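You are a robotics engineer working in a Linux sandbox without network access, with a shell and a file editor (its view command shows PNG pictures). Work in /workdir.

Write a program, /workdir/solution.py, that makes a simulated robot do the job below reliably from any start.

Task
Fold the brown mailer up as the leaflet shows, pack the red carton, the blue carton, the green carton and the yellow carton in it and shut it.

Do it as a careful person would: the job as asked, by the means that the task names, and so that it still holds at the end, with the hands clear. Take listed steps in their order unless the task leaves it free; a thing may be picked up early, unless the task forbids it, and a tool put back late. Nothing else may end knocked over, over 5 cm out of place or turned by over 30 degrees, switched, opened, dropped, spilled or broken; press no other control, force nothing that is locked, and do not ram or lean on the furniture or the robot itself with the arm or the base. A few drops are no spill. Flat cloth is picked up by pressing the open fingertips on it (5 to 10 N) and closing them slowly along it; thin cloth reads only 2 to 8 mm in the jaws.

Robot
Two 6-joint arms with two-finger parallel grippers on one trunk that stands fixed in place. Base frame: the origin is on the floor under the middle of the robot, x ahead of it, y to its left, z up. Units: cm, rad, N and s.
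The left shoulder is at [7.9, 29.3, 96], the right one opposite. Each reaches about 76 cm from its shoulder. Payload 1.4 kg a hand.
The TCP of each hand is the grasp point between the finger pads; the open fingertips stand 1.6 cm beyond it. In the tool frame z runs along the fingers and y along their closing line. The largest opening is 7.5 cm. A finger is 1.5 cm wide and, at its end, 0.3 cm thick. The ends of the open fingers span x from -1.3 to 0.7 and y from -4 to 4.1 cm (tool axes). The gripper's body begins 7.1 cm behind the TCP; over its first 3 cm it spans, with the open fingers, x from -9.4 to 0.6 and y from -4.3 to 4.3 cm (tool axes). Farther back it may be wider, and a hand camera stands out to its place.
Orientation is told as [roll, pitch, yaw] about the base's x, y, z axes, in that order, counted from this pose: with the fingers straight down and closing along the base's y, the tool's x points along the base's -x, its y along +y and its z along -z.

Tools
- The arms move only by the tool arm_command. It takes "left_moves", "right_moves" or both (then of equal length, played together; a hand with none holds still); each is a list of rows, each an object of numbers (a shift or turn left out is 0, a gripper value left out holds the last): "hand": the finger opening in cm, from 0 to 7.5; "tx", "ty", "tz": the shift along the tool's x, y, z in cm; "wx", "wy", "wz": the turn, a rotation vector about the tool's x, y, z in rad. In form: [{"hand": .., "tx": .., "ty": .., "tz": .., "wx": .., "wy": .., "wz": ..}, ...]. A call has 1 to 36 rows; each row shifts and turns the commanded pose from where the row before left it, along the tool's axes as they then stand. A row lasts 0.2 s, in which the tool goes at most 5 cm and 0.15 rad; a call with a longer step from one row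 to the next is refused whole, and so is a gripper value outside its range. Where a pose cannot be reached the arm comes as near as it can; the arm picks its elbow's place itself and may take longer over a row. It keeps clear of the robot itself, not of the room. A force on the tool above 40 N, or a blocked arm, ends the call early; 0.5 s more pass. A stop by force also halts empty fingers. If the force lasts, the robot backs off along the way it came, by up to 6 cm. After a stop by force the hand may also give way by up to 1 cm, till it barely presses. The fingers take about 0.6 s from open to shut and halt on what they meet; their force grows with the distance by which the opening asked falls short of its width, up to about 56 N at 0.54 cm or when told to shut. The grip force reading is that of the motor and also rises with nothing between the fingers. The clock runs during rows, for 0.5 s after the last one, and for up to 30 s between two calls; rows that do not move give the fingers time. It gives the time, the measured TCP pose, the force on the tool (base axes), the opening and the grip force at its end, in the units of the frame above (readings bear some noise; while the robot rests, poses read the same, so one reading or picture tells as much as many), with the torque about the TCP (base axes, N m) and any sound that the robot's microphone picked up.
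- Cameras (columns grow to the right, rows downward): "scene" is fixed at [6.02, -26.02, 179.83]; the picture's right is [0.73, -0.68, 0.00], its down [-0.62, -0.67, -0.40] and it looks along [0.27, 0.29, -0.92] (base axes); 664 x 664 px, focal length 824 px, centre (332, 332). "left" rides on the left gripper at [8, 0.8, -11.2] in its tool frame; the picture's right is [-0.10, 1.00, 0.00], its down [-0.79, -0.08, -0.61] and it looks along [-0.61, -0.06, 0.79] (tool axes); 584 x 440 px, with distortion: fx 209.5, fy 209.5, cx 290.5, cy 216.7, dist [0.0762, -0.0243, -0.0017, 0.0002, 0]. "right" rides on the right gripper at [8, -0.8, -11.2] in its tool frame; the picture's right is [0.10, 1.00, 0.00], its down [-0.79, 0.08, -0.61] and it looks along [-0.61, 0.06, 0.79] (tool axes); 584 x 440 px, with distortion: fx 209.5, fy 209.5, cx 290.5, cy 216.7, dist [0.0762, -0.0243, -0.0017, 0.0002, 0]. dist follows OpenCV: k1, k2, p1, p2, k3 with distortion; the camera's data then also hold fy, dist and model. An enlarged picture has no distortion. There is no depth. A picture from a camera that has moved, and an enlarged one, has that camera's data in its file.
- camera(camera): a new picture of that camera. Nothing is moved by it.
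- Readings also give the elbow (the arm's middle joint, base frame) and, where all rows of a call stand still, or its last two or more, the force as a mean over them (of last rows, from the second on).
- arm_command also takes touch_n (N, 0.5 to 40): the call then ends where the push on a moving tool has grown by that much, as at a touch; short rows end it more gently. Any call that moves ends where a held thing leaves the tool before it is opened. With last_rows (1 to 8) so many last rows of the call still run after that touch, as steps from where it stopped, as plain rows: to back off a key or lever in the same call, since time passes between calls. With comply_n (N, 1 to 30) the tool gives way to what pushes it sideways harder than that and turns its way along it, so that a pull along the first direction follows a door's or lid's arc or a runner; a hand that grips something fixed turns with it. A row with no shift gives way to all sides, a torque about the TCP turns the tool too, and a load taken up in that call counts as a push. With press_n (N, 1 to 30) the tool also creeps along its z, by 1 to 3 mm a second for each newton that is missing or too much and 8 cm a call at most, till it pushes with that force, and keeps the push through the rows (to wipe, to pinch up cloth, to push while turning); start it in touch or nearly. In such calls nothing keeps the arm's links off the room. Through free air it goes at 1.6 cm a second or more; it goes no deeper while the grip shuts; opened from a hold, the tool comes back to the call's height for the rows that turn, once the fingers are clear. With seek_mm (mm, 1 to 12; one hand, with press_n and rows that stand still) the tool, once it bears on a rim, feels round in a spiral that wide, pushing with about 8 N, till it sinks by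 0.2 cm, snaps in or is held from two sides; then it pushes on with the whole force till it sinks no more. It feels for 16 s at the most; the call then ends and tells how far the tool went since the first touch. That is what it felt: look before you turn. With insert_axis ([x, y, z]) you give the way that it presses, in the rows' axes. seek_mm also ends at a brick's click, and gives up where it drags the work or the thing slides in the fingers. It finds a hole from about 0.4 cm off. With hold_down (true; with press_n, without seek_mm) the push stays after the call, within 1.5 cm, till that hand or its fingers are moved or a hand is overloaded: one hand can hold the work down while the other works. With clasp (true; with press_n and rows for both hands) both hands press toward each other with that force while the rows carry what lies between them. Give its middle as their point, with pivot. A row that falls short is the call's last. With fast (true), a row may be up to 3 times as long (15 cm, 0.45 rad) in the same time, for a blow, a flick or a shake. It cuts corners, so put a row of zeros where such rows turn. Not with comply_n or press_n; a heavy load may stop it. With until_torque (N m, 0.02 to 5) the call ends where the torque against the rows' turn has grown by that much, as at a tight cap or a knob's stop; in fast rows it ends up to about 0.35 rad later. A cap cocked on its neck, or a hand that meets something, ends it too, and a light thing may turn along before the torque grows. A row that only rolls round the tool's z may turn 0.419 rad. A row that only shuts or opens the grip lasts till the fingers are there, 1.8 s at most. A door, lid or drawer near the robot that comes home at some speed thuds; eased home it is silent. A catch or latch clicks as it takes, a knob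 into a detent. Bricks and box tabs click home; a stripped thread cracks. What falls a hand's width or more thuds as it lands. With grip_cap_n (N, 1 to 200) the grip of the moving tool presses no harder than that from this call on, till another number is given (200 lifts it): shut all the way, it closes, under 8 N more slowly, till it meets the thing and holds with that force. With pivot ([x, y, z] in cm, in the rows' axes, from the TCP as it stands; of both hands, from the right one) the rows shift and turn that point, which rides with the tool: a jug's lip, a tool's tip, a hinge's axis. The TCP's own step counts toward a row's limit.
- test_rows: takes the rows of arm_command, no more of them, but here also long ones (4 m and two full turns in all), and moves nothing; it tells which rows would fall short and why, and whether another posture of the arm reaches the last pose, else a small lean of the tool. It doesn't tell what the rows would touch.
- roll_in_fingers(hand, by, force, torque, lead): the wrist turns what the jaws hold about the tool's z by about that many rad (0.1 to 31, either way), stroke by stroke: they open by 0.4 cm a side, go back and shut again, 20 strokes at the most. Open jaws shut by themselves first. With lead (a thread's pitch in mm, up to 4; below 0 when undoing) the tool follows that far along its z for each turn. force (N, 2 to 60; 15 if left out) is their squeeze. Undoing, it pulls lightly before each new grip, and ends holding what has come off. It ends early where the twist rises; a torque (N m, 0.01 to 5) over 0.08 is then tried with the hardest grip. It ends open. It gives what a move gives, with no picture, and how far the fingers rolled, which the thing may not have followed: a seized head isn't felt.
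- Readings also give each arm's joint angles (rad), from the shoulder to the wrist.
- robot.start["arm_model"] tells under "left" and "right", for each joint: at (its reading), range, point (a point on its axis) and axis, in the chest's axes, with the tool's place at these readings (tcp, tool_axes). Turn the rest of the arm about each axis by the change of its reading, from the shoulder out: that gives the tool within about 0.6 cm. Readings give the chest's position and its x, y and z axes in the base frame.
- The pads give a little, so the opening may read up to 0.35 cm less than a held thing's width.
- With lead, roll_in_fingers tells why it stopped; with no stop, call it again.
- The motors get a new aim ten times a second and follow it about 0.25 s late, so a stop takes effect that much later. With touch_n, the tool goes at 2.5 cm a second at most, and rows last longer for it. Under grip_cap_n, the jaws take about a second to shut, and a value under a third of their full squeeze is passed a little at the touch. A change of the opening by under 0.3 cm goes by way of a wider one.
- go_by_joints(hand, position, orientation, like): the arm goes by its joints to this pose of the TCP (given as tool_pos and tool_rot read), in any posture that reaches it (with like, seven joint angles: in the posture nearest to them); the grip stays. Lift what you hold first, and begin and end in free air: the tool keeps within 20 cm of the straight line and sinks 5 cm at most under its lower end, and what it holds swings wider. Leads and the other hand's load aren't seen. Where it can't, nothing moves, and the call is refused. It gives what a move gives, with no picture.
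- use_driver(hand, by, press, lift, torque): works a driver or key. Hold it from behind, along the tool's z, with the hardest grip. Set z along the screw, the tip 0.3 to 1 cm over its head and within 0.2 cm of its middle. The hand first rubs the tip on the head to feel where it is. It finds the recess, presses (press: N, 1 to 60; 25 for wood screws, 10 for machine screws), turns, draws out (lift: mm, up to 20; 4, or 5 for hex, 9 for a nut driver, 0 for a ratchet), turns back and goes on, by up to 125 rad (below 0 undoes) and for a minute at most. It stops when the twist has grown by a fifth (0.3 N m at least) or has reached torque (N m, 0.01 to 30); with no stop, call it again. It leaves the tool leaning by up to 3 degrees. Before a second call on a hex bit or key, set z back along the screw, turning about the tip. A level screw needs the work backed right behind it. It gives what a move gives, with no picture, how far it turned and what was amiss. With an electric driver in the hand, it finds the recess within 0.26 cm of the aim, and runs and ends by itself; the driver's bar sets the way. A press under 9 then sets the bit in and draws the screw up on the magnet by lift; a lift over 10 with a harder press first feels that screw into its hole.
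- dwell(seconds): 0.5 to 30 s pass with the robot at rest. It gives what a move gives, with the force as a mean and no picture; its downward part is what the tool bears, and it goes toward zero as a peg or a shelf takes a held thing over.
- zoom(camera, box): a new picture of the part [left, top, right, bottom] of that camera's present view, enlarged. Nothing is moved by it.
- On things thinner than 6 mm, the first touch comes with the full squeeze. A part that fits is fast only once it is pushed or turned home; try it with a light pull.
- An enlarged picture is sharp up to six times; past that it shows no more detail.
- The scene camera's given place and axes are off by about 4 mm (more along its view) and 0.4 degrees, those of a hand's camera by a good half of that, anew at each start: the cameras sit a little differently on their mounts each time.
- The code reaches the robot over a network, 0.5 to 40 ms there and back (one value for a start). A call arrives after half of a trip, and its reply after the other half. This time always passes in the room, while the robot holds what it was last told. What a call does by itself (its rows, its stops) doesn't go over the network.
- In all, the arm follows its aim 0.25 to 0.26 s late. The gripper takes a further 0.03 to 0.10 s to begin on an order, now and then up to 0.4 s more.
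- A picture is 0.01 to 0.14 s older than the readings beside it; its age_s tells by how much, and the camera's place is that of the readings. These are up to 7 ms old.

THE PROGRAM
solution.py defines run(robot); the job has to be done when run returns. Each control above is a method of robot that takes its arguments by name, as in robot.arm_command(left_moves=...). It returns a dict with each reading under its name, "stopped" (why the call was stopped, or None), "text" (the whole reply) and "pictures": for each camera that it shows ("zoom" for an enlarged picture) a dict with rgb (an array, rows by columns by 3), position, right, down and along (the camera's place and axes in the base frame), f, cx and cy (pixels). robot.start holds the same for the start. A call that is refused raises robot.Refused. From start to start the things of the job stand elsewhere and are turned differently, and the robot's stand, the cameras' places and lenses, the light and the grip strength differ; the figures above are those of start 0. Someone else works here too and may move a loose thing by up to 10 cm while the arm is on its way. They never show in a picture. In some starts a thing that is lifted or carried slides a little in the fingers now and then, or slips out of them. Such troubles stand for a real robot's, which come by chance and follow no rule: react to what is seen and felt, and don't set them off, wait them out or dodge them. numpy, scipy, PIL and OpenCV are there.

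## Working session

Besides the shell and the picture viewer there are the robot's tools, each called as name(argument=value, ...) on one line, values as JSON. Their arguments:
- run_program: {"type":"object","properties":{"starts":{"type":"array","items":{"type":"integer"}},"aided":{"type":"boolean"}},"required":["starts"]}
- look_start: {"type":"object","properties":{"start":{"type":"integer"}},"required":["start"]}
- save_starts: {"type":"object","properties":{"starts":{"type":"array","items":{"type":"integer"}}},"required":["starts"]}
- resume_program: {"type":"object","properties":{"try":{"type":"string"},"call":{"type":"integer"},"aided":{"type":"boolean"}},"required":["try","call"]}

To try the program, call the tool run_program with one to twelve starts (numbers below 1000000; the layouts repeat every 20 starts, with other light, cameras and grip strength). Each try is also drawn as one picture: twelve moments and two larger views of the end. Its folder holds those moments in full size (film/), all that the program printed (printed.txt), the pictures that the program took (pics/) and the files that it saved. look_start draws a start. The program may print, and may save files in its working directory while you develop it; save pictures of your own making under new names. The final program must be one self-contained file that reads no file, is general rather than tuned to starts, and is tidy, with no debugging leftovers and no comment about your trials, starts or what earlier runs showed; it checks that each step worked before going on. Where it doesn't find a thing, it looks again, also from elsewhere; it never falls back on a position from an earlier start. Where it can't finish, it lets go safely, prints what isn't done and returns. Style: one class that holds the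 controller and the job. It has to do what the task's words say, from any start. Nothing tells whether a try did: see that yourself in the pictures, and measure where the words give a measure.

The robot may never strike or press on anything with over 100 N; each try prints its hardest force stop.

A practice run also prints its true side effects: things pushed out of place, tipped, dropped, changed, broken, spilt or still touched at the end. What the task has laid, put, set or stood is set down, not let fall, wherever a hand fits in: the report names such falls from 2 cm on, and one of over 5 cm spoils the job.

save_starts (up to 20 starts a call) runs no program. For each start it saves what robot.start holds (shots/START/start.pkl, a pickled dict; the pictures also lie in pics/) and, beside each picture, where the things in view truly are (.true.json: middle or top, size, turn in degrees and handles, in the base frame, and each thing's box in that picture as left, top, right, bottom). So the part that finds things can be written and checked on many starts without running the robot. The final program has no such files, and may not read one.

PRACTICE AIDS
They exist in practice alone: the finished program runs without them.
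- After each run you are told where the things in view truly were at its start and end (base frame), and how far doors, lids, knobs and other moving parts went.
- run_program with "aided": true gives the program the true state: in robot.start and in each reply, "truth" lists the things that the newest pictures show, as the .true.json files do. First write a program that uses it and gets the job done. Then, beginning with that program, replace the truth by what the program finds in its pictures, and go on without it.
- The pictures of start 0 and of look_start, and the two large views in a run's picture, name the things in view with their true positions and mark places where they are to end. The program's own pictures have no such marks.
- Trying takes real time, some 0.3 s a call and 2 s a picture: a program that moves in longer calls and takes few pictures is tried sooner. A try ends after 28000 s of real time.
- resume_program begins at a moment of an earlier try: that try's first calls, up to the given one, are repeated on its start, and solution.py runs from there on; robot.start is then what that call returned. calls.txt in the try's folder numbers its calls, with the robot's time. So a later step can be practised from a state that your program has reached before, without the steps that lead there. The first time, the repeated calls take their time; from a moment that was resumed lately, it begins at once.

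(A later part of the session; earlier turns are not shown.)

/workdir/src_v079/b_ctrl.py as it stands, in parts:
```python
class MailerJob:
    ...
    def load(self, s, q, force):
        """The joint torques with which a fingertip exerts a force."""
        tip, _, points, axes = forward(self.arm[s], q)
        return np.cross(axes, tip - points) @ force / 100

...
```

View /tmp/m.png

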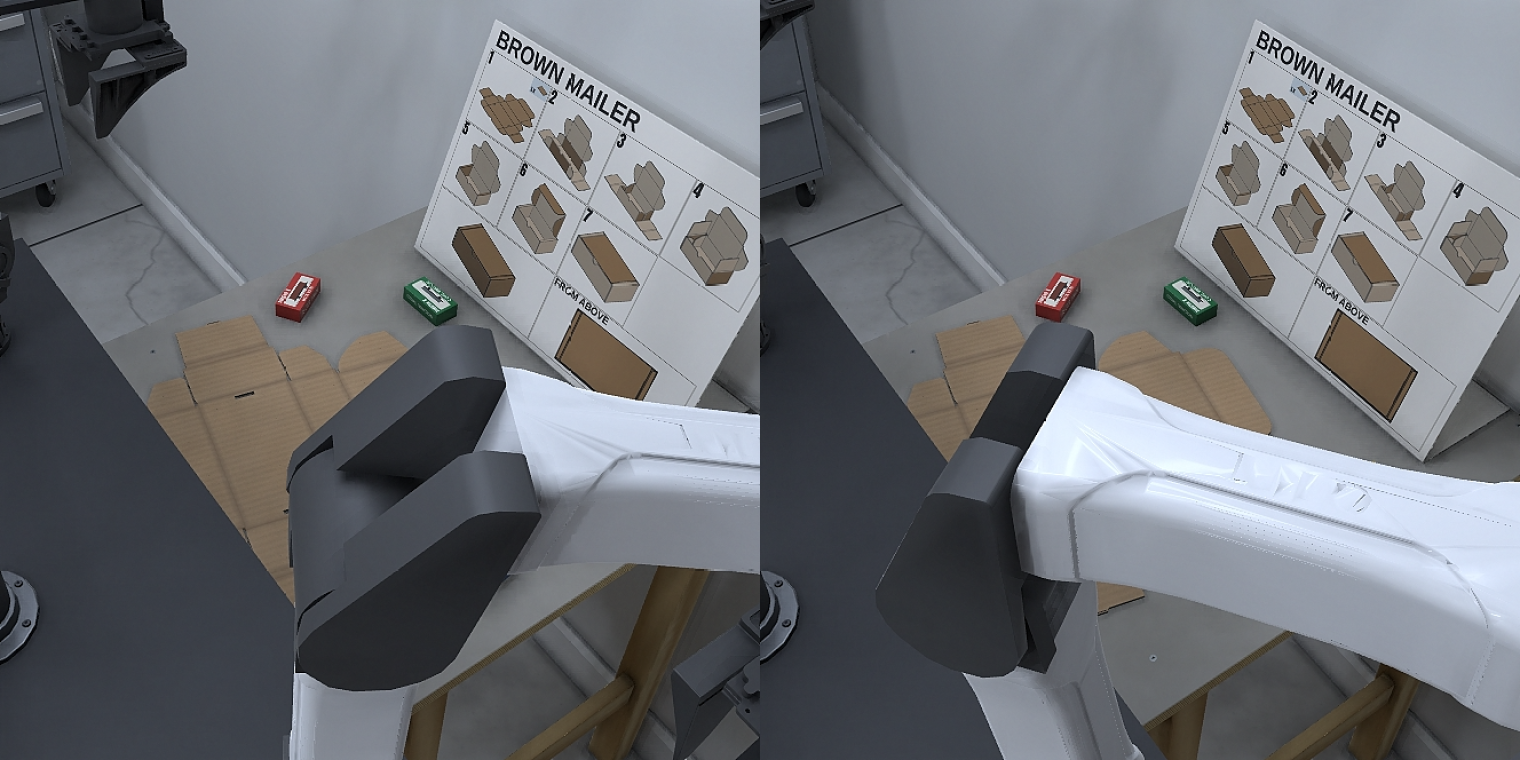

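```bash
cd /workdir; ls shots | tr '\n' ' '; cat src/g_job.py; cat src/b_ctrl.py
```

```text
0 1 10 11 12 13 14 15 16 17 18 19 2 20 21 22 23 24 25 26 27 28 29 3 30 31 32 33 34 35 36 37 38 39 4 5 6 7 8 9     # ------------------------------------------------------------------ the job

    def recover(self):
        """Lets go and takes both hands clear, from wherever trouble has left them."""
        for s in self.leaving_order():
            self.escape(s)

    def until(self, what, done, action, s, *hinges, tries=4):
        """Repeats an action of one hand until a look at some hinges shows that it has worked."""
        for attempt in range(tries):
            if done():
                return
            try:
                action(attempt)
                self.withdraw(s)
            except InterruptedError as trouble:
                print(f'{what}: {trouble}')
                self.recover()
            self.look(*hinges)
        if not done():
            raise RuntimeError(f'{what} did not work')

    def set_crease(self, s, hinge, action, angle, least, wanted, most):
        """Bends a hinge to an angle, and farther each time, until it comes to rest at `least` or more."""
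        def bend(attempt):
            nonlocal angle
            if attempt and self.fold[hinge] > least - 25:
                angle = min(angle + (wanted - self.fold[hinge]) / 0.62, most)
            action(angle)
        name = hinge if isinstance(hinge, str) else f'{NAME[hinge[1]]} {hinge[0]}'
        self.until(f'folding the {name}', lambda: self.fold[hinge] >= least, bend, s, hinge)

    def handle_carton(self, colour, action):
        """Does something with a carton and looks where it lies then.  Gives False if it is out of reach."""
        before = self.cartons[colour].pose
        try:
            if not action(colour):
                return False
            self.free_hands()
            self.find_cartons([colour])
        except InterruptedError as trouble:
            print(f'moving the {colour} carton: {trouble}')
            self.recover()
            self.look()
            self.find_cartons()
        self.confirmed = colour if np.linalg.norm((self.cartons[colour].pose - before)[:2]) < 1 else None
        return True

    def make_room(self):
        self.free_hands()
        for colour in 5 * COLOURS:
            if self.in_the_way(self.cartons[colour], self.work):
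                self.handle_carton(colour, self.clear_away)

    def near_hand(self):
        """The hand toward which the mailer lies or is turned."""
        return LEFT if self.box[1] + 3 * self.box[2] > 0 else RIGHT

    def lead_hand(self):
        """The hand that gets at its back ear more easily."""
        def cost(s):
            pry = Way(vec(7.3, 15.5, 0.3), stance(inward=15), 4)
            return self.strain(s, pry) + self.to_base(s, pry).p[0] / 5 - 5 * min(self.room(s, pry, None), 1)
        return min(SIDES, key=cost)

    def raise_back(self):
        s = self.lead
        self.until('lifting the back wall', lambda: self.fold['back'] > 22,
                   lambda attempt: self.lift_back(s, attempt), s, 'back', ('back ear', s), tries=12)
        s = self.near_hand()
        self.set_crease(s, 'back', lambda angle: self.fold_back(s, angle), 151, 84.5, 88, 162)

    def raise_front(self):
        s = self.near_hand()
        self.until('lifting the front wall', lambda: self.fold['front'] > 30, lambda _: self.lift_front(s), s, 'front')
        s = self.near_hand()
        self.set_crease(s, 'front', lambda angle: self.fold_front(s, angle), 148, 84, 88, 162)

    def fold_ears(self):
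        for s, wall in product(SIDES, END):
            self.set_crease(s, (wall + ' ear', s), lambda angle: self.fold_ear(s, wall, angle),
                            140 + 5 * END[wall], 60, 78, 160)

    def fold_sides(self):
        for s in SIDES[::-1]:
            self.until(f'raising the {NAME[s]} wall', lambda: self.fold['outer', s] > 25, lambda _: self.raise_flap(s),
                       s, ('outer', s))
            self.until(f'locking the {NAME[s]} wall', lambda: s in self.latched, lambda _: self.lock_side(s),
                       s, ('outer', s), ('top', s), ('inner', s), tries=6)

    def pack_cartons(self):
        self.free_hands()
        self.find_cartons()
        for _ in range(24):
            waiting = sorted((colour for colour in COLOURS if not self.is_packed(self.cartons[colour])),
                             key=lambda colour: self.cartons[colour].pose[0])
            if not waiting:
                return
            if not any(self.handle_carton(colour, action) for action in (self.pack, self.fetch) for colour in waiting):
                self.make_way(waiting)
        raise RuntimeError('the cartons could not all be packed')

    def fold_flaps(self):
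        self.work[0] = min(self.work[0], self.leaflet[0] - 22)
        self.set_crease(LEFT, 'tuck', lambda angle: self.fold_tuck(LEFT, angle), 96, 50, 58, 108)
        for s in SIDES:
            self.set_crease(s, ('wing', s), lambda angle: self.fold_wing(s, angle), 163, 85, 93, 170)

    def shut(self):
        s = self.near_hand()
        self.until('lowering the lid', lambda: self.fold['lid'] > 18, lambda _: self.lower_lid(s), s, 'lid', 'tuck')
        self.until('tucking the lid in', lambda: self.fold['lid'] > 62, lambda _: self.tuck_in(s),
                   s, 'lid', 'tuck', tries=6)
        self.press_lid(s)
        self.withdraw(s)
        self.look('lid', 'tuck')
        if self.fold['lid'] < 86:
            raise InterruptedError('the lid has sprung open')

    def steps(self):
        return [('find the mailer and the cartons', self.survey), ('make room', self.make_room),
                ('raise the back wall', self.raise_back), ('raise the front wall', self.raise_front),
                ('fold the ears in', self.fold_ears), ('lock the side walls', self.fold_sides),
                ('pack the cartons', self.pack_cartons), ('fold the wings and the tuck', self.fold_flaps),
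                ('shut the lid', self.shut)]

    def run(self):
        steps, setbacks = self.steps(), 0
        while steps and setbacks < 6:
            try:
                if setbacks:
                    self.recover()
                steps[0][1]()
                steps, setbacks = steps[1:], 0
            except (InterruptedError, self.robot.Refused) as trouble:
                print(f'{steps[0][0]}: {trouble}')
                setbacks += 1
            except RuntimeError as trouble:
                print(f'Giving up: {trouble}.')
                break
        with suppress(RuntimeError, self.robot.Refused):
            self.recover()
        print(f'Not done: {", ".join(name for name, _ in steps)}.' if steps else 'The mailer is folded, packed and shut.')


def run(robot):
    MailerJob(robot).run()
class MailerJob:
    """The controller of the two arms and the job they do.

    A step that meets trouble raises InterruptedError and is tried again; one that
    cannot be done raises RuntimeError, which ends the job.
    """

    def __init__(self, robot):
        self.robot = robot
        self.reading = robot.start
        self.arm = {s: self.make_arm(s) for s in SIDES}
        for s in SIDES:
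            self.accept_pose(s)
        self.scene = self.given_scene = camera_of(robot.start['pictures']['scene'])
        self.grey = {eye: grey_of(robot.start['pictures'][NAME[eye]]) for eye in NAME}
        self.box = np.zeros(3)                  # x, y and yaw of the mailer
        self.work = np.zeros(3)                 # where it is folded and packed
        self.fold = dict.fromkeys(HINGES, 0.0)  # its hinges' angles
        self.locking = None                     # the side whose tab was last worked at
        self.latched = set()                    # sides whose tab has clicked home
        self.cartons = {}                       # colour: where that carton was last seen
        self.confirmed = None                   # the carton that a second look has found unmoved
        self.table = None                       # corners of the area known to be table
        self.leaflet = None                     # x and y of the middle of its foot
        self.lead = LEFT                        # the hand that first lifts the blank

    # ------------------------------------------------------------------ controller

    def make_arm(self, s):
        """An arm's model and state.  `fit` holds its calibration."""
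        model = self.reading['arm_model'][NAME[s]]
        chest = np.array(self.reading['chest position'])
        tool = Rotation.from_matrix(np.transpose(model['tool_axes'])).as_matrix()
        lens = camera_of(self.reading['pictures'][NAME[s]])
        p, R = self.read_pose(s)
        return SimpleNamespace(
            home_q=np.array(model['at'])[JOINTS], limits=np.array(model['range'])[JOINTS],
            points=np.array(model['point'])[JOINTS] + chest, axes=unit(np.array(model['axis'])[JOINTS]),
            home_p=chest + model['tcp'] + TIP * tool[:, 2], home_R=tool, fit=np.zeros(24),
            lens=lens._replace(p=R.T @ (lens.p - p), R=R.T @ lens.R),
            aim=Way(grip=min(self.width(s), 7.5), force=np.zeros(3)), holds=None, way_out=[], trail=[], adrift=False)

    def read_pose(self, s):
        R = Rotation.from_euler('xyz', self.reading[NAME[s] + '_tool_rot']).as_matrix() @ DOWN
        return self.reading[NAME[s] + '_tool_pos'] + TIP * R[:, 2], R

    def read_joints(self, s):
        guess = np.array(self.reading[NAME[s] + '_joint angles'])[JOINTS]
        return inverse(self.arm[s], *self.read_pose(s), guess, margin=-1)[0]

    def width(self, s):
        return self.reading[NAME[s] + '_gripper_width']

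    def load(self, s, q, force):
        """The joint torques with which a fingertip exerts a force."""
        tip, _, points, axes = forward(self.arm[s], q)
        return np.cross(axes, tip - points) @ force / 100

    def hand_pose(self, s):
        """Where a hand really is, in the base frame."""
        arm, q = self.arm[s], self.read_joints(s)
        return true_pose(arm, q - FLEX * self.load(s, q, arm.aim.force), arm.fit)

    def accept_pose(self, s):
        """Takes the pose that a hand has as the one it was sent to."""
        arm = self.arm[s]
        arm.aim = Way(*self.hand_pose(s), arm.aim.grip, np.zeros(3))
        arm.q, arm.sent, arm.lead = self.read_joints(s), Way(*self.read_pose(s)), np.zeros(6)

    def to_base(self, s, way):
        """A waypoint in a hand's mirrored box frame, given in the base frame."""
        origin, axes = frame(self.box)
        mirror = vec(1, s, 1)
        p, R, force = (None if part is None else axes * mirror @ part for part in (way.p, way.R, way.force))
        return Way(None if p is None else origin + p, None if R is None else R * mirror, way.grip, force)

    def to_box(self, s, p, R=DOWN):
        """A pose in the base frame, given as a waypoint in a hand's mirrored box frame."""
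        origin, axes = frame(self.box)
        mirror = vec(1, s, 1)
        return Way((p - origin) @ axes * mirror, (axes * mirror).T @ R * mirror)

    def tip(self, s):
        return self.to_box(s, *self.hand_pose(s)).p

    def aim(self, s):
        return self.to_box(s, *self.arm[s].aim[:2])

    def solve(self, s, p, R, q):
        """True joint angles for a pose in the base frame, and the degrees by which it is missed."""
        tilt, shift = stand_error(self.arm[s].fit)
        return inverse(self.arm[s], tilt.T @ (p - shift), tilt.T @ R, q)

    def strain(self, s, way):
        """By how many degrees a hand's axes must give way for it to reach a waypoint."""
        return self.solve(s, *self.to_base(s, way)[:2], vec(0.3, 0.5, 1.6, 0.8, 1.57, 0))[1]

    def plan(self, s, ways, step):
        """Commanded tip, axes and opening, row by row, that take a hand through waypoints."""
        arm, commands = self.arm[s], []
        for way in ways:
            old = arm.aim
            new = arm.aim = off_beam(Way(*(a if b is None else b for a, b in zip(old, self.to_base(s, way)))))
            swing = rotation_vector(new.R @ old.R.T)
            count = int(np.ceil(max(1, np.linalg.norm(new.p - old.p) / step,
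                                    np.linalg.norm(swing) / (0.125 * min(1, step)),
                                    np.linalg.norm(new.force - old.force) / 4)))
            notches = int(abs(new.grip - old.grip) / 0.32)      # the jaws make no smaller steps
            if not notches:
                arm.aim = new._replace(grip=old.grip)
            for part in np.arange(1, count + 1) / count:
                grip = old.grip + (new.grip - old.grip) * np.ceil(part * notches) / max(notches, 1)
                arm.trail.append(between(old, new._replace(grip=grip), part))
                q = self.solve(s, *arm.trail[-1][:2], arm.q)[0]
                arm.lead = np.clip(arm.lead + 3 * (q - arm.q), -FRICTION / STIFFNESS, FRICTION / STIFFNESS)
                arm.q = q
                push = self.load(s, q, old.force + part * (new.force - old.force)) * (1 / STIFFNESS + FLEX)
                order = q - joint_error(arm, q, arm.fit) + arm.lead + push
                order = np.clip(order, arm.limits[:, 0] + 0.02, arm.limits[:, 1] - 0.02)
                commands.append(Way(*forward(arm, order)[:2], round(float(np.clip(grip, 0, 7.5)), 2)))
        return commands

    def rows(self, s, commands):
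        """The rows of arm_command for a list of commands, each with its place in that list."""
        arm, rows = self.arm[s], []
        for index, (p, R, grip, _) in enumerate(commands):
            old_p, old_R, old_grip, _ = arm.sent
            shift = p - TIP * R[:, 2] - (old_p - TIP * old_R[:, 2])
            swing = rotation_vector(old_R.T @ R)
            count = int(np.ceil(max(1, np.linalg.norm(shift) / 4.95, np.linalg.norm(swing) / 0.148)))
            for k in range(count):
                values = np.r_[shift @ old_R @ rotation(swing * k / count), swing] / count
                row = dict(zip(('tx', 'ty', 'tz', 'wx', 'wy', 'wz'), values.tolist()))
                rows.append((index, row if grip == old_grip else dict(row, hand=grip)))
            arm.sent = Way(p, R, grip)
        return rows

    def move(self, ways, step=4.0, wait=0.0, carrying=False, **options):
        """Takes each hand in `ways` through its waypoints at `step` cm a row, then waits."""
        def are_within(distance):
            return all(np.linalg.norm(self.tip(s) - self.aim(s).p) < distance for s in ways)
        trodden = {s: len(self.arm[s].trail) for s in ways}
        commands = {s: self.plan(s, ways[s], step) for s in ways}
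        count = max(map(len, commands.values())) + round(wait / 0.2)
        commands = {s: (found + found[-1:] * count)[:count] for s, found in commands.items()}
        done = 0
        for _ in range(9):
            rows = {s: self.rows(s, found[done:]) for s, found in commands.items()}
            trouble, row = self.play({s: [row for _, row in found] for s, found in rows.items()}, options)
            if not trouble:
                if are_within(3.3):
                    return
                trouble, done = 'something is in the way of the hand', count
                break
            done += min(found[min(row, len(found) - 1)][0] for found in rows.values())
            short = re.search(r'out of reach.*short by ([\d.]+) cm', trouble)
            for s in ways:
                asked, reached = commands[s][done], Way(*self.read_pose(s))
                part = float(short[1]) / np.linalg.norm(asked.p - reached.p) if short else 1
                self.arm[s].sent = between(asked, reached, min(part, 1))
            if short and are_within(1):
                return
            if short and done + 1 < count:
                done += 1
            elif 'left the tool' not in trouble or carrying:
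                break
        for s in ways:
            del self.arm[s].trail[trodden[s] + done:]
        if done < count:
            for s in SIDES:
                self.accept_pose(s)
        raise InterruptedError(trouble)

    def play(self, rows, options):
        """Sends rows to the robot.  Gives why it stopped, if it did, and in which row."""
        count = max(map(len, rows.values()))
        for first in range(0, count, 36):
            last = min(first + 36, count)
            moves = {NAME[s] + '_moves': (found + [{'tx': 0.0}] * count)[first:last] for s, found in rows.items()}
            self.reading = self.robot.arm_command(**moves, **options)
            text = self.reading['text']
            if self.locking and 'click' in text:
                self.latched.add(self.locking)
            short = re.search(r'out of reach.*', text)
            trouble = self.reading['stopped'] or (short and short.group())
            if trouble:
                for arm in self.arm.values():
                    arm.adrift = True
                row = re.search(r'row (\d+)', trouble)
                return trouble, (first + int(row.group(1)) if row else last) - 1
        return None, count

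    def go(self, s, *ways, **options):
        self.move({s: ways}, **options)

    def settle(self, s, way, **options):
        """Goes to a waypoint in free air; gives the force that makes up for what it is missed by."""
        trim = np.zeros(3)
        for _ in range(3):
            self.go(s, way._replace(force=trim), **options)
            miss = (way.p - self.tip(s)) * vec(1, 1, 0)
            if np.linalg.norm(miss) < 0.12:
                break
            trim = np.clip(trim + 1.8 * miss, -1.5, 1.5)
        return trim

    def approach(self, s, *ways):
        """Goes through free air to the work, and notes the way to come back by."""
        self.arm[s].way_out = [Way(way.p, way.R) for way in reversed(ways)]
        self.go(s, *ways)

    def lookout(self, s):
        """The waypoint from which an idle hand watches the mailer."""
        p = vec(max(self.box[0], 31), self.box[1] + 24 * s, TABLE + 14)
        return self.to_box(s, p, stance(inward=30 * s))._replace(grip=7.5)

    def leaving_order(self):
        """Both hands: the one that is farther in first, unless it holds the mailer."""
        return sorted(SIDES, key=lambda s: (self.arm[s].holds not in (None, *COLOURS), self.tip(s)[1]))

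    def withdraw(self, s):
        """Lets go of whatever a hand holds or presses, and takes it back to its lookout."""
        arm = self.arm[s]
        if arm.aim.force.any():
            self.go(s, Way(force=0 * Z))
        if arm.holds in ('front', 'lid', 'ear'):
            self.go(s, Way(grip=4.0), wait=0.4)
        ways, arm.holds, arm.way_out = arm.way_out, None, []
        if ways:
            self.go(s, ways[0], step=1.5)
        if ways or np.linalg.norm(self.aim(s).p - self.lookout(s).p) > 3:
            self.go(s, *ways[1:], self.lookout(s), grip_cap_n=200)
        arm.trail = []
        if arm.adrift:
            self.anchor(s)

    def anchor(self, s):
        """Commands a free hand's pose absolutely.  Rows are relative, and a stop leaves their origin in doubt."""
        p, R, _, _ = self.arm[s].sent
        self.reading = self.robot.go_by_joints(
            hand=NAME[s], position=(p - TIP * R[:, 2]).tolist(), like=self.reading[NAME[s] + '_joint angles'],
            orientation=Rotation.from_matrix(R @ DOWN).as_euler('xyz').tolist())
        self.arm[s].adrift = False

    def escape(self, s):
        """After trouble: takes a hand back the way it came, or else straight up.  A carton is put back where it was."""
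        arm, here = self.arm[s], self.tip(s)
        back = [self.to_box(s, p, R)._replace(grip=grip) for p, R, grip, _ in arm.trail[::-1]]
        while back[1:] and np.linalg.norm(back[1].p - here) < np.linalg.norm(back[0].p - here) + 0.01:
            del back[0]
        loaded = arm.holds in COLOURS and self.width(s) > 1.5
        unload = [way for way in back if loaded and way.grip]
        for attempt in range(4):
            if attempt or arm.holds in COLOURS and not loaded:
                p, R, _, _ = self.aim(s)
                clear = p - 2 * R[:, 2] + max(3, 9 - p[2]) * Z
                over = Way(unload[0].p + 8 * Z, unload[0].R) if unload else Way(vec(clear[0], max(clear[1], 20), clear[2]))
                arm.way_out = [Way(clear), over, *[Way(way.p) for way in unload[:1]], *unload]
            elif back and (loaded or not arm.holds):
                arm.way_out = back
            try:
                return self.withdraw(s)
            except InterruptedError as trouble:
                print(f'freeing the {NAME[s]} hand: {trouble}')
        raise RuntimeError(f'the {NAME[s]} hand is stuck')
```

```bash
cd /workdir; python3 - <<'E'
import glob,json,re,numpy as np
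seen={}
for d in sorted(glob.glob('runs/07[4-9]_start*')):
    s=int(d.split('start')[1])
    f=sorted(glob.glob(d+'/pics/*scene*.json'))+sorted(glob.glob(d+'/pics/*zoom*.json'))
    if f and s not in seen:
        seen[s]=json.load(open(f[0]))
for s in sorted(seen,key=lambda s:(s%20,s)):
    j=seen[s]; print(s, {k:(np.round(v,2).tolist() if k in('position','along','f') else None) for k,v in j.items() if k in('position','along','f')})
E
```

```text
0 {'position': [6.02, -26.02, 179.83], 'along': [0.27, 0.29, -0.92], 'f': 824.4}
20 {'position': [11.44, 21.15, 177.27], 'along': [0.25, -0.25, -0.94], 'f': 810.2}
40 {'position': [17.24, -29.63, 168.23], 'along': [0.13, 0.39, -0.91], 'f': 648.4}
1 {'position': [26.97, -18.72, 182.23], 'along': [0.21, 0.11, -0.97], 'f': 705.7}
21 {'position': [7.82, -46.89, 208.53], 'along': [0.23, 0.31, -0.92], 'f': 912.2}
41 {'position': [16.09, -23.92, 201.35], 'along': [0.27, 0.25, -0.93], 'f': 912.2}
2 {'position': [32.12, -22.16, 167.6], 'along': [0.18, 0.29, -0.94], 'f': 630.2}
22 {'position': [21.83, -36.26, 174.09], 'along': [0.26, 0.39, -0.88], 'f': 754.7}
3 {'position': [25.6, 78.73, 133.81], 'along': [0.13, -0.8, -0.59], 'f': 647.1}
23 {'position': [13.67, -23.27, 175.93], 'along': [0.24, 0.4, -0.88], 'f': 864.1}
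43 {'position': [22.79, 6.06, 169.45], 'along': [0.14, 0.02, -0.99], 'f': 672.2}
4 {'position': [10.66, -28.25, 177.15], 'along': [0.26, 0.36, -0.9], 'f': 860.9}
24 {'position': [20.93, 7.3, 170.28], 'along': [0.15, -0.05, -0.99], 'f': 679.6}
44 {'position': [-23.97, 124.84, 174.75], 'along': [0.38, -0.75, -0.54], 'f': 912.2}
5 {'position': [14.79, -6.98, 178.92], 'along': [0.17, -0.01, -0.98], 'f': 635.2}
25 {'position': [17.94, 39.07, 177.02], 'along': [0.2, -0.38, -0.91], 'f': 770.1}
45 {'position': [2.17, 2.97, 168.52], 'along': [0.42, 0.02, -0.91], 'f': 912.2}
6 {'position': [0.02, -28.32, 197.14], 'along': [0.35, 0.25, -0.9], 'f': 912.2}
26 {'position': [19.01, 25.27, 175.32], 'along': [0.24, -0.3, -0.93], 'f': 771.5}
7 {'position': [-3.71, -44.93, 207.35], 'along': [0.35, 0.2, -0.92], 'f': 912.2}
27 {'position': [4.09, 2.58, 165.58], 'along': [0.39, -0.18, -0.9], 'f': 732.0}
47 {'position': [13.2, -65.71, 143.26], 'along': [0.33, 0.65, -0.69], 'f': 899.4}
8 {'position': [6.75, -21.72, 205.39], 'along': [0.27, 0.26, -0.93], 'f': 912.2}
28 {'position': [12.86, 11.62, 184.38], 'along': [0.2, -0.11, -0.97], 'f': 625.0}
48 {'position': [-2.79, -40.5, 212.11], 'along': [0.29, 0.37, -0.88], 'f': 912.2}
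9 {'position': [18.3, 11.08, 186.32], 'along': [0.21, -0.09, -0.97], 'f': 529.4}
29 {'position': [-10.58, -61.19, 192.56], 'along': [0.34, 0.48, -0.81], 'f': 912.2}
10 {'position': [-4.39, 86.42, 113.58], 'along': [0.56, -0.78, -0.26], 'f': 912.2}
30 {'position': [12.32, 15.82, 217.64], 'along': [0.21, -0.15, -0.96], 'f': 874.3}
11 {'position': [29.86, -13.01, 172.44], 'along': [0.15, 0.08, -0.99], 'f': 562.4}
31 {'position': [31.16, -4.18, 173.65], 'along': [0.1, 0.04, -0.99], 'f': 573.1}
12 {'position': [9.48, -13.72, 165.41], 'along': [0.29, 0.24, -0.93], 'f': 700.3}
32 {'position': [11.96, -4.54, 176.54], 'along': [0.21, -0.07, -0.98], 'f': 561.4}
52 {'position': [-7.53, -51.22, 158.91], 'along': [0.41, 0.6, -0.69], 'f': 806.6}
13 {'position': [14.53, -14.37, 177.99], 'along': [0.24, 0.06, -0.97], 'f': 683.2}
33 {'position': [-0.27, -30.65, 198.42], 'along': [0.27, 0.28, -0.92], 'f': 912.2}
53 {'position': [11.48, -20.07, 176.67], 'along': [0.21, 0.25, -0.94], 'f': 807.8}
14 {'position': [15.02, 31.13, 180.85], 'along': [0.24, -0.34, -0.91], 'f': 762.8}
34 {'position': [17.34, 19.94, 174.43], 'along': [0.23, -0.15, -0.96], 'f': 677.6}
15 {'position': [11.82, -29.93, 173.88], 'along': [0.32, 0.39, -0.86], 'f': 709.1}
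35 {'position': [20.47, -12.12, 182.81], 'along': [0.24, 0.08, -0.97], 'f': 709.2}
55 {'position': [21.47, 31.65, 184.67], 'along': [0.22, -0.31, -0.93], 'f': 824.4}
16 {'position': [17.77, 25.56, 173.31], 'along': [0.24, -0.41, -0.88], 'f': 719.0}
36 {'position': [23.34, -1.85, 177.37], 'along': [0.12, 0.05, -0.99], 'f': 574.9}
17 {'position': [14.38, 2.79, 179.92], 'along': [0.19, 0.0, -0.98], 'f': 502.6}
37 {'position': [4.04, -36.73, 201.21], 'along': [0.29, 0.28, -0.92], 'f': 912.2}
18 {'position': [15.57, -17.83, 184.9], 'along': [0.17, 0.17, -0.97], 'f': 644.6}
38 {'position': [18.49, 33.21, 172.09], 'along': [0.19, -0.48, -0.86], 'f': 808.9}
19 {'position': [5.31, 22.94, 172.4], 'along': [0.33, -0.34, -0.88], 'f': 829.8}
39 {'position': [22.35, -23.41, 170.48], 'along': [0.19, 0.21, -0.96], 'f': 738.0}
```

save_starts(starts=[52,60,61,62,63,64,65,66,67,68,69,70,71,72,73,74,75,76,77,78])

```text
shots/52: start.pkl, pics/000_scene.true.json, pics/000_right.true.json, pics/000_left.true.json
shots/60: start.pkl, pics/000_scene.true.json, pics/000_right.true.json, pics/000_left.true.json
shots/61: start.pkl, pics/000_scene.true.json, pics/000_right.true.json, pics/000_left.true.json
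shots/62: start.pkl, pics/000_scene.true.json, pics/000_right.true.json, pics/000_left.true.json
shots/63: start.pkl, pics/000_scene.true.json, pics/000_right.true.json, pics/000_left.true.json
shots/64: start.pkl, pics/000_scene.true.json, pics/000_right.true.json, pics/000_left.true.json
shots/65: start.pkl, pics/000_scene.true.json, pics/000_right.true.json, pics/000_left.true.json
shots/66: start.pkl, pics/000_scene.true.json, pics/000_right.true.json, pics/000_left.true.json
shots/67: start.pkl, pics/000_scene.true.json, pics/000_right.true.json, pics/000_left.true.json
shots/68: start.pkl, pics/000_scene.true.json, pics/000_right.true.json, pics/000_left.true.json
shots/69: start.pkl, pics/000_scene.true.json, pics/000_right.true.json, pics/000_left.true.json
shots/70: start.pkl, pics/000_scene.true.json, pics/000_right.true.json, pics/000_left.true.json
shots/71: start.pkl, pics/000_scene.true.json, pics/000_right.true.json, pics/000_left.true.json
shots/72: start.pkl, pics/000_scene.true.json, pics/000_right.true.json, pics/000_left.true.json
shots/73: start.pkl, pics/000_scene.true.json, pics/000_right.true.json, pics/000_left.true.json
shots/74: start.pkl, pics/000_scene.true.json, pics/000_right.true.json, pics/000_left.true.json
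shots/75: start.pkl, pics/000_scene.true.json, pics/000_right.true.json, pics/000_left.true.json
shots/76: start.pkl, pics/000_scene.true.json, pics/000_right.true.json, pics/000_left.true.json
shots/77: start.pkl, pics/000_scene.true.json, pics/000_right.true.json, pics/000_left.true.json
shots/78: start.pkl, pics/000_scene.true.json, pics/000_right.true.json, pics/000_left.true.json
```

```bash
cd /workdir; ls shots/52 shots/52/pics; cat src/a_model.py
```

```text
shots/52:
pics
start.pkl

shots/52/pics:
000_left.json
000_left.png
000_left.true.json
000_right.json
000_right.png
000_right.true.json
000_scene.json
000_scene.png
000_scene.true.json
def between(first, second, part):
    """The waypoint a part of the way from one to another."""
    return Way(first.p + part * (second.p - first.p),
               rotation(part * rotation_vector(second.R @ first.R.T)) @ first.R, second.grip)


def corners(middle, half):
    return middle + np.array(list(product((-1, 1), repeat=3))) * half


def hand_parts(grip):
    """The corners of the convex parts of a hand, in its tool axes from the tip."""
    sections = [(0, -0.55, 0.2), (-2.7, -3.15, 0.75), (-4.8, -5.3, 1.5), (-6.6, -9.4, 2.2), (-7.8, -9.4, 2.4)]
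    parts = [np.array([(x, side * (grip / 2 + y), z) for z, back, thick in pair for x in (0.6, back) for y in (0, thick)])
             for side in SIDES for pair in zip(sections, sections[1:])]
    return parts + [corners(vec(-4.4, 0, -8.6), vec(5, 4.3, 0.8)), corners(vec(-4.4, 0, -16), vec(3.2, 3.2, 7)),
                    corners(vec(8.7, 0, -13.8), vec(1.4, 2, 1.4)), corners(vec(3, 0, -13.8), vec(5, 1, 0.8))]


@cache
def hand_points(grip):
    """Points all over a hand, in its tool axes from the tip."""
    points = [(share * part + (1 - share) * part[:, None]).reshape(-1, 3)
              for part in hand_parts(grip) for share in (0.25, 0.5)]
    return np.unique(np.vstack(points), axis=0)


# A box that stands on the table: its (x, y, yaw) and its length, width and height.
Block = namedtuple('Block', 'pose size')
BEAM = Block(vec(0, 0, 0), vec(37.5, 200, 14))   # the robot's own, with the distance that it keeps from it


def block_points(block):
    origin, axes = frame(block.pose)
    return origin + np.array(list(product((-0.5, 0, 0.5), (-0.5, 0, 0.5), (0, 1)))) * block.size @ axes.T


def gap(points, block):
    """How far the nearest of some points is outside a block."""
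    origin, axes = frame(block.pose)
    return (np.abs((points - origin) @ axes) - block.size * vec(0.5, 0.5, 1)).max(1).min()


def off_beam(way):
    """A waypoint in the base frame, leant back as far as it takes to keep the hand off the robot's beam."""
    for back in range(0, 50, 2):
        R = turn(y=back) @ way.R
        if gap(way.p + hand_points(0) @ R.T, BEAM) > 0:
            break
    return way._replace(R=R)


# A panel of the flat blank: what it hangs on, a point and the axis of that hinge, and its outline.
Panel = namedtuple('Panel', 'parent pivot axis outline')


def make_panels():
    def flat(*points):
        return np.array([(u, v, 0.0) for u, v in points])

    def doubled(mirror, *points):
        return np.r_[flat(*points), flat(*points)[::-1] * (1 - 2 * mirror)]
    panels = {
        'base': Panel(None, HALF_U * U, V, doubled(V, (-HALF_U, HALF_V), (HALF_U, HALF_V))),
        'front': Panel('base', -HALF_U * U, V, doubled(V, (-HALF_U, 8.53), (-10.62, 8.53), (-10.62, 1.08),
                                                       (-10.08, 0.93), (-9.6, 0.4))),
        'back': Panel('base', HALF_U * U, -V, doubled(V, (HALF_U, 8.53), (10.65, 8.53))),
        'lid': Panel('back', 10.65 * U, -V, doubled(V, (10.65, 7.75), (20.55, 7.75))),
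        'tuck': Panel('lid', 20.55 * U, -V, doubled(V, (20.55, 7.25), (23.15, 7.25), (24, 7.08), (24.72, 6.6),
                                                    (25.2, 5.88), (25.37, 5.03)))}
    ear = flat((10.43, 8.53), (10.27, 10.75), (8.83, 13.22), (5.8, 13.22), (5.42, 12.85), (5.42, 8.53))
    wing = flat((10.87, 7.75), (11, 8.4), (11.35, 9.2), (11.85, 9.9), (12.8, 10.8), (13.85, 11.55), (15, 12.3),
                (18.25, 12.3), (19.85, 7.75))
    for s in SIDES:
        for name, parent, v, outline in (
                ('front ear', 'front', EAR_V, ear * (1 - 2 * U)), ('back ear', 'back', EAR_V, ear),
                ('outer', 'base', HALF_V, doubled(U, (HALF_U, HALF_V), (5.28, 9.4), (5.28, 14.38))),
                ('top', ('outer', s), 14.33, doubled(U, (4.87, 14.38), (4.84, 15))),
                ('inner', ('top', s), 15, doubled(U, (4.84, 15), (4.56, 20.31), (1, 20.31), (0.8, 20.6))),
                ('wing', 'lid', WING_V, wing)):
            panels[name, s] = Panel(parent, s * v * V, s * U, outline * vec(1, s, 1))
    return panels


PANELS = make_panels()
HINGES = list(PANELS)                           # that of the base is its tipping about the back crease

# Points along the outlines of the flat panels, with the ways along and out of the outline.
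Edges = namedtuple('Edges', 'panel point along out')


def index_panels():
    """The panels' edges, a map of the flat blank in mm, and which hinges carry each panel."""
    edges, chart, carries = [], np.full((600, 600), -1, 'i2'), np.eye(len(PANELS))
    for k, panel in enumerate(PANELS.values()):
        outline = panel.outline
        sense = np.sign(np.cross(outline, np.roll(outline, -1, 0))[:, 2].sum())
        for start, side in zip(outline, np.roll(outline, -1, 0) - outline):
            count = int(np.linalg.norm(side) / 0.6)
            edges += [(k, start + side * (n + 0.5) / count, unit(side), sense * np.cross(unit(side), Z))
                      for n in range(count)]
        cv2.fillPoly(chart, [np.round((outline[:, :2] + 30) * 10).astype('i4')], k)
        if panel.parent:
            carries[k] += carries[HINGES.index(panel.parent)]
    return Edges(*map(np.array, zip(*edges))), chart, carries


EDGES, PANEL_MAP, CARRIES = index_panels()


def shape_of(state):
    """Origin and axes of every panel, from the mailer's x, y, yaw and its hinges' angles."""
    origin, axes = frame(state)
    frames = {None: (origin + CARD / 2 * Z, axes)}
    for (name, panel), angle in zip(PANELS.items(), state[3:]):
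        origin, axes = frames[panel.parent]
        bent = axes @ turn(*panel.axis * angle)
        frames[name] = origin + (axes - bent) @ panel.pivot, bent
    return tuple(np.array([frames[name][part] for name in PANELS]) for part in (0, 1))
```

save_starts(starts=[79,80,81,82,83,84,85,86,87,88,89,90,91,92,93,94,95,96,97,98])

```text
shots/79: start.pkl, pics/000_scene.true.json, pics/000_right.true.json, pics/000_left.true.json
shots/80: start.pkl, pics/000_scene.true.json, pics/000_right.true.json, pics/000_left.true.json
shots/81: start.pkl, pics/000_scene.true.json, pics/000_right.true.json, pics/000_left.true.json
shots/82: start.pkl, pics/000_scene.true.json, pics/000_right.true.json, pics/000_left.true.json
shots/83: start.pkl, pics/000_scene.true.json, pics/000_right.true.json, pics/000_left.true.json
shots/84: start.pkl, pics/000_scene.true.json, pics/000_right.true.json, pics/000_left.true.json
shots/85: start.pkl, pics/000_scene.true.json, pics/000_right.true.json, pics/000_left.true.json
shots/86: start.pkl, pics/000_scene.true.json, pics/000_right.true.json, pics/000_left.true.json
shots/87: start.pkl, pics/000_scene.true.json, pics/000_right.true.json, pics/000_left.true.json
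shots/88: start.pkl, pics/000_scene.true.json, pics/000_right.true.json, pics/000_left.true.json
shots/89: start.pkl, pics/000_scene.true.json, pics/000_right.true.json, pics/000_left.true.json
shots/90: start.pkl, pics/000_scene.true.json, pics/000_right.true.json, pics/000_left.true.json
shots/91: start.pkl, pics/000_scene.true.json, pics/000_right.true.json, pics/000_left.true.json
shots/92: start.pkl, pics/000_scene.true.json, pics/000_right.true.json, pics/000_left.true.json
shots/93: start.pkl, pics/000_scene.true.json, pics/000_right.true.json, pics/000_left.true.json
shots/94: start.pkl, pics/000_scene.true.json, pics/000_right.true.json, pics/000_left.true.json
shots/95: start.pkl, pics/000_scene.true.json, pics/000_right.true.json, pics/000_left.true.json
shots/96: start.pkl, pics/000_scene.true.json, pics/000_right.true.json, pics/000_left.true.json
shots/97: start.pkl, pics/000_scene.true.json, pics/000_right.true.json, pics/000_left.true.json
shots/98: start.pkl, pics/000_scene.true.json, pics/000_right.true.json, pics/000_left.true.json
```

save_starts(starts=[99,100,101,102,103,104,105,106,107,108,109,110,111,112,113,114,115,116,117,118])

```text
shots/99: start.pkl, pics/000_scene.true.json, pics/000_right.true.json, pics/000_left.true.json
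shots/100: start.pkl, pics/000_scene.true.json, pics/000_right.true.json, pics/000_left.true.json
shots/101: start.pkl, pics/000_scene.true.json, pics/000_right.true.json, pics/000_left.true.json
shots/102: start.pkl, pics/000_scene.true.json, pics/000_right.true.json, pics/000_left.true.json
shots/103: start.pkl, pics/000_scene.true.json, pics/000_right.true.json, pics/000_left.true.json
shots/104: start.pkl, pics/000_scene.true.json, pics/000_right.true.json, pics/000_left.true.json
shots/105: start.pkl, pics/000_scene.true.json, pics/000_right.true.json, pics/000_left.true.json
shots/106: start.pkl, pics/000_scene.true.json, pics/000_right.true.json, pics/000_left.true.json
shots/107: start.pkl, pics/000_scene.true.json, pics/000_right.true.json, pics/000_left.true.json
shots/108: start.pkl, pics/000_scene.true.json, pics/000_right.true.json, pics/000_left.true.json
shots/109: start.pkl, pics/000_scene.true.json, pics/000_right.true.json, pics/000_left.true.json
shots/110: start.pkl, pics/000_scene.true.json, pics/000_right.true.json, pics/000_left.true.json
shots/111: start.pkl, pics/000_scene.true.json, pics/000_right.true.json, pics/000_left.true.json
shots/112: start.pkl, pics/000_scene.true.json, pics/000_right.true.json, pics/000_left.true.json
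shots/113: start.pkl, pics/000_scene.true.json, pics/000_right.true.json, pics/000_left.true.json
shots/114: start.pkl, pics/000_scene.true.json, pics/000_right.true.json, pics/000_left.true.json
shots/115: start.pkl, pics/000_scene.true.json, pics/000_right.true.json, pics/000_left.true.json
shots/116: start.pkl, pics/000_scene.true.json, pics/000_right.true.json, pics/000_left.true.json
shots/117: start.pkl, pics/000_scene.true.json, pics/000_right.true.json, pics/000_left.true.json
shots/118: start.pkl, pics/000_scene.true.json, pics/000_right.true.json, pics/000_left.true.json
```

save_starts(starts=[119,120,121,122,123,124,125,126,127,128,129,130,131,132,133,134,135,136,137,138])

```text
shots/119: start.pkl, pics/000_scene.true.json, pics/000_right.true.json, pics/000_left.true.json
shots/120: start.pkl, pics/000_scene.true.json, pics/000_right.true.json, pics/000_left.true.json
shots/121: start.pkl, pics/000_scene.true.json, pics/000_right.true.json, pics/000_left.true.json
shots/122: start.pkl, pics/000_scene.true.json, pics/000_right.true.json, pics/000_left.true.json
shots/123: start.pkl, pics/000_scene.true.json, pics/000_right.true.json, pics/000_left.true.json
shots/124: start.pkl, pics/000_scene.true.json, pics/000_right.true.json, pics/000_left.true.json
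shots/125: start.pkl, pics/000_scene.true.json, pics/000_right.true.json, pics/000_left.true.json
shots/126: start.pkl, pics/000_scene.true.json, pics/000_right.true.json, pics/000_left.true.json
shots/127: start.pkl, pics/000_scene.true.json, pics/000_right.true.json, pics/000_left.true.json
shots/128: start.pkl, pics/000_scene.true.json, pics/000_right.true.json, pics/000_left.true.json
shots/129: start.pkl, pics/000_scene.true.json, pics/000_right.true.json, pics/000_left.true.json
shots/130: start.pkl, pics/000_scene.true.json, pics/000_right.true.json, pics/000_left.true.json
shots/131: start.pkl, pics/000_scene.true.json, pics/000_right.true.json, pics/000_left.true.json
shots/132: start.pkl, pics/000_scene.true.json, pics/000_right.true.json, pics/000_left.true.json
shots/133: start.pkl, pics/000_scene.true.json, pics/000_right.true.json, pics/000_left.true.json
shots/134: start.pkl, pics/000_scene.true.json, pics/000_right.true.json, pics/000_left.true.json
shots/135: start.pkl, pics/000_scene.true.json, pics/000_right.true.json, pics/000_left.true.json
shots/136: start.pkl, pics/000_scene.true.json, pics/000_right.true.json, pics/000_left.true.json
shots/137: start.pkl, pics/000_scene.true.json, pics/000_right.true.json, pics/000_left.true.json
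shots/138: start.pkl, pics/000_scene.true.json, pics/000_right.true.json, pics/000_left.true.json
```

save_starts(starts=[139,140,141,142,143,144,145,146,147,148,149,150,151,152,153,154,155,156,157,158])

```text
shots/139: start.pkl, pics/000_scene.true.json, pics/000_right.true.json, pics/000_left.true.json
shots/140: start.pkl, pics/000_scene.true.json, pics/000_right.true.json, pics/000_left.true.json
shots/141: start.pkl, pics/000_scene.true.json, pics/000_right.true.json, pics/000_left.true.json
shots/142: start.pkl, pics/000_scene.true.json, pics/000_right.true.json, pics/000_left.true.json
shots/143: start.pkl, pics/000_scene.true.json, pics/000_right.true.json, pics/000_left.true.json
shots/144: start.pkl, pics/000_scene.true.json, pics/000_right.true.json, pics/000_left.true.json
shots/145: start.pkl, pics/000_scene.true.json, pics/000_right.true.json, pics/000_left.true.json
shots/146: start.pkl, pics/000_scene.true.json, pics/000_right.true.json, pics/000_left.true.json
shots/147: start.pkl, pics/000_scene.true.json, pics/000_right.true.json, pics/000_left.true.json
shots/148: start.pkl, pics/000_scene.true.json, pics/000_right.true.json, pics/000_left.true.json
shots/149: start.pkl, pics/000_scene.true.json, pics/000_right.true.json, pics/000_left.true.json
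shots/150: start.pkl, pics/000_scene.true.json, pics/000_right.true.json, pics/000_left.true.json
shots/151: start.pkl, pics/000_scene.true.json, pics/000_right.true.json, pics/000_left.true.json
shots/152: start.pkl, pics/000_scene.true.json, pics/000_right.true.json, pics/000_left.true.json
shots/153: start.pkl, pics/000_scene.true.json, pics/000_right.true.json, pics/000_left.true.json
shots/154: start.pkl, pics/000_scene.true.json, pics/000_right.true.json, pics/000_left.true.json
shots/155: start.pkl, pics/000_scene.true.json, pics/000_right.true.json, pics/000_left.true.json
shots/156: start.pkl, pics/000_scene.true.json, pics/000_right.true.json, pics/000_left.true.json
shots/157: start.pkl, pics/000_scene.true.json, pics/000_right.true.json, pics/000_left.true.json
shots/158: start.pkl, pics/000_scene.true.json, pics/000_right.true.json, pics/000_left.true.json
```

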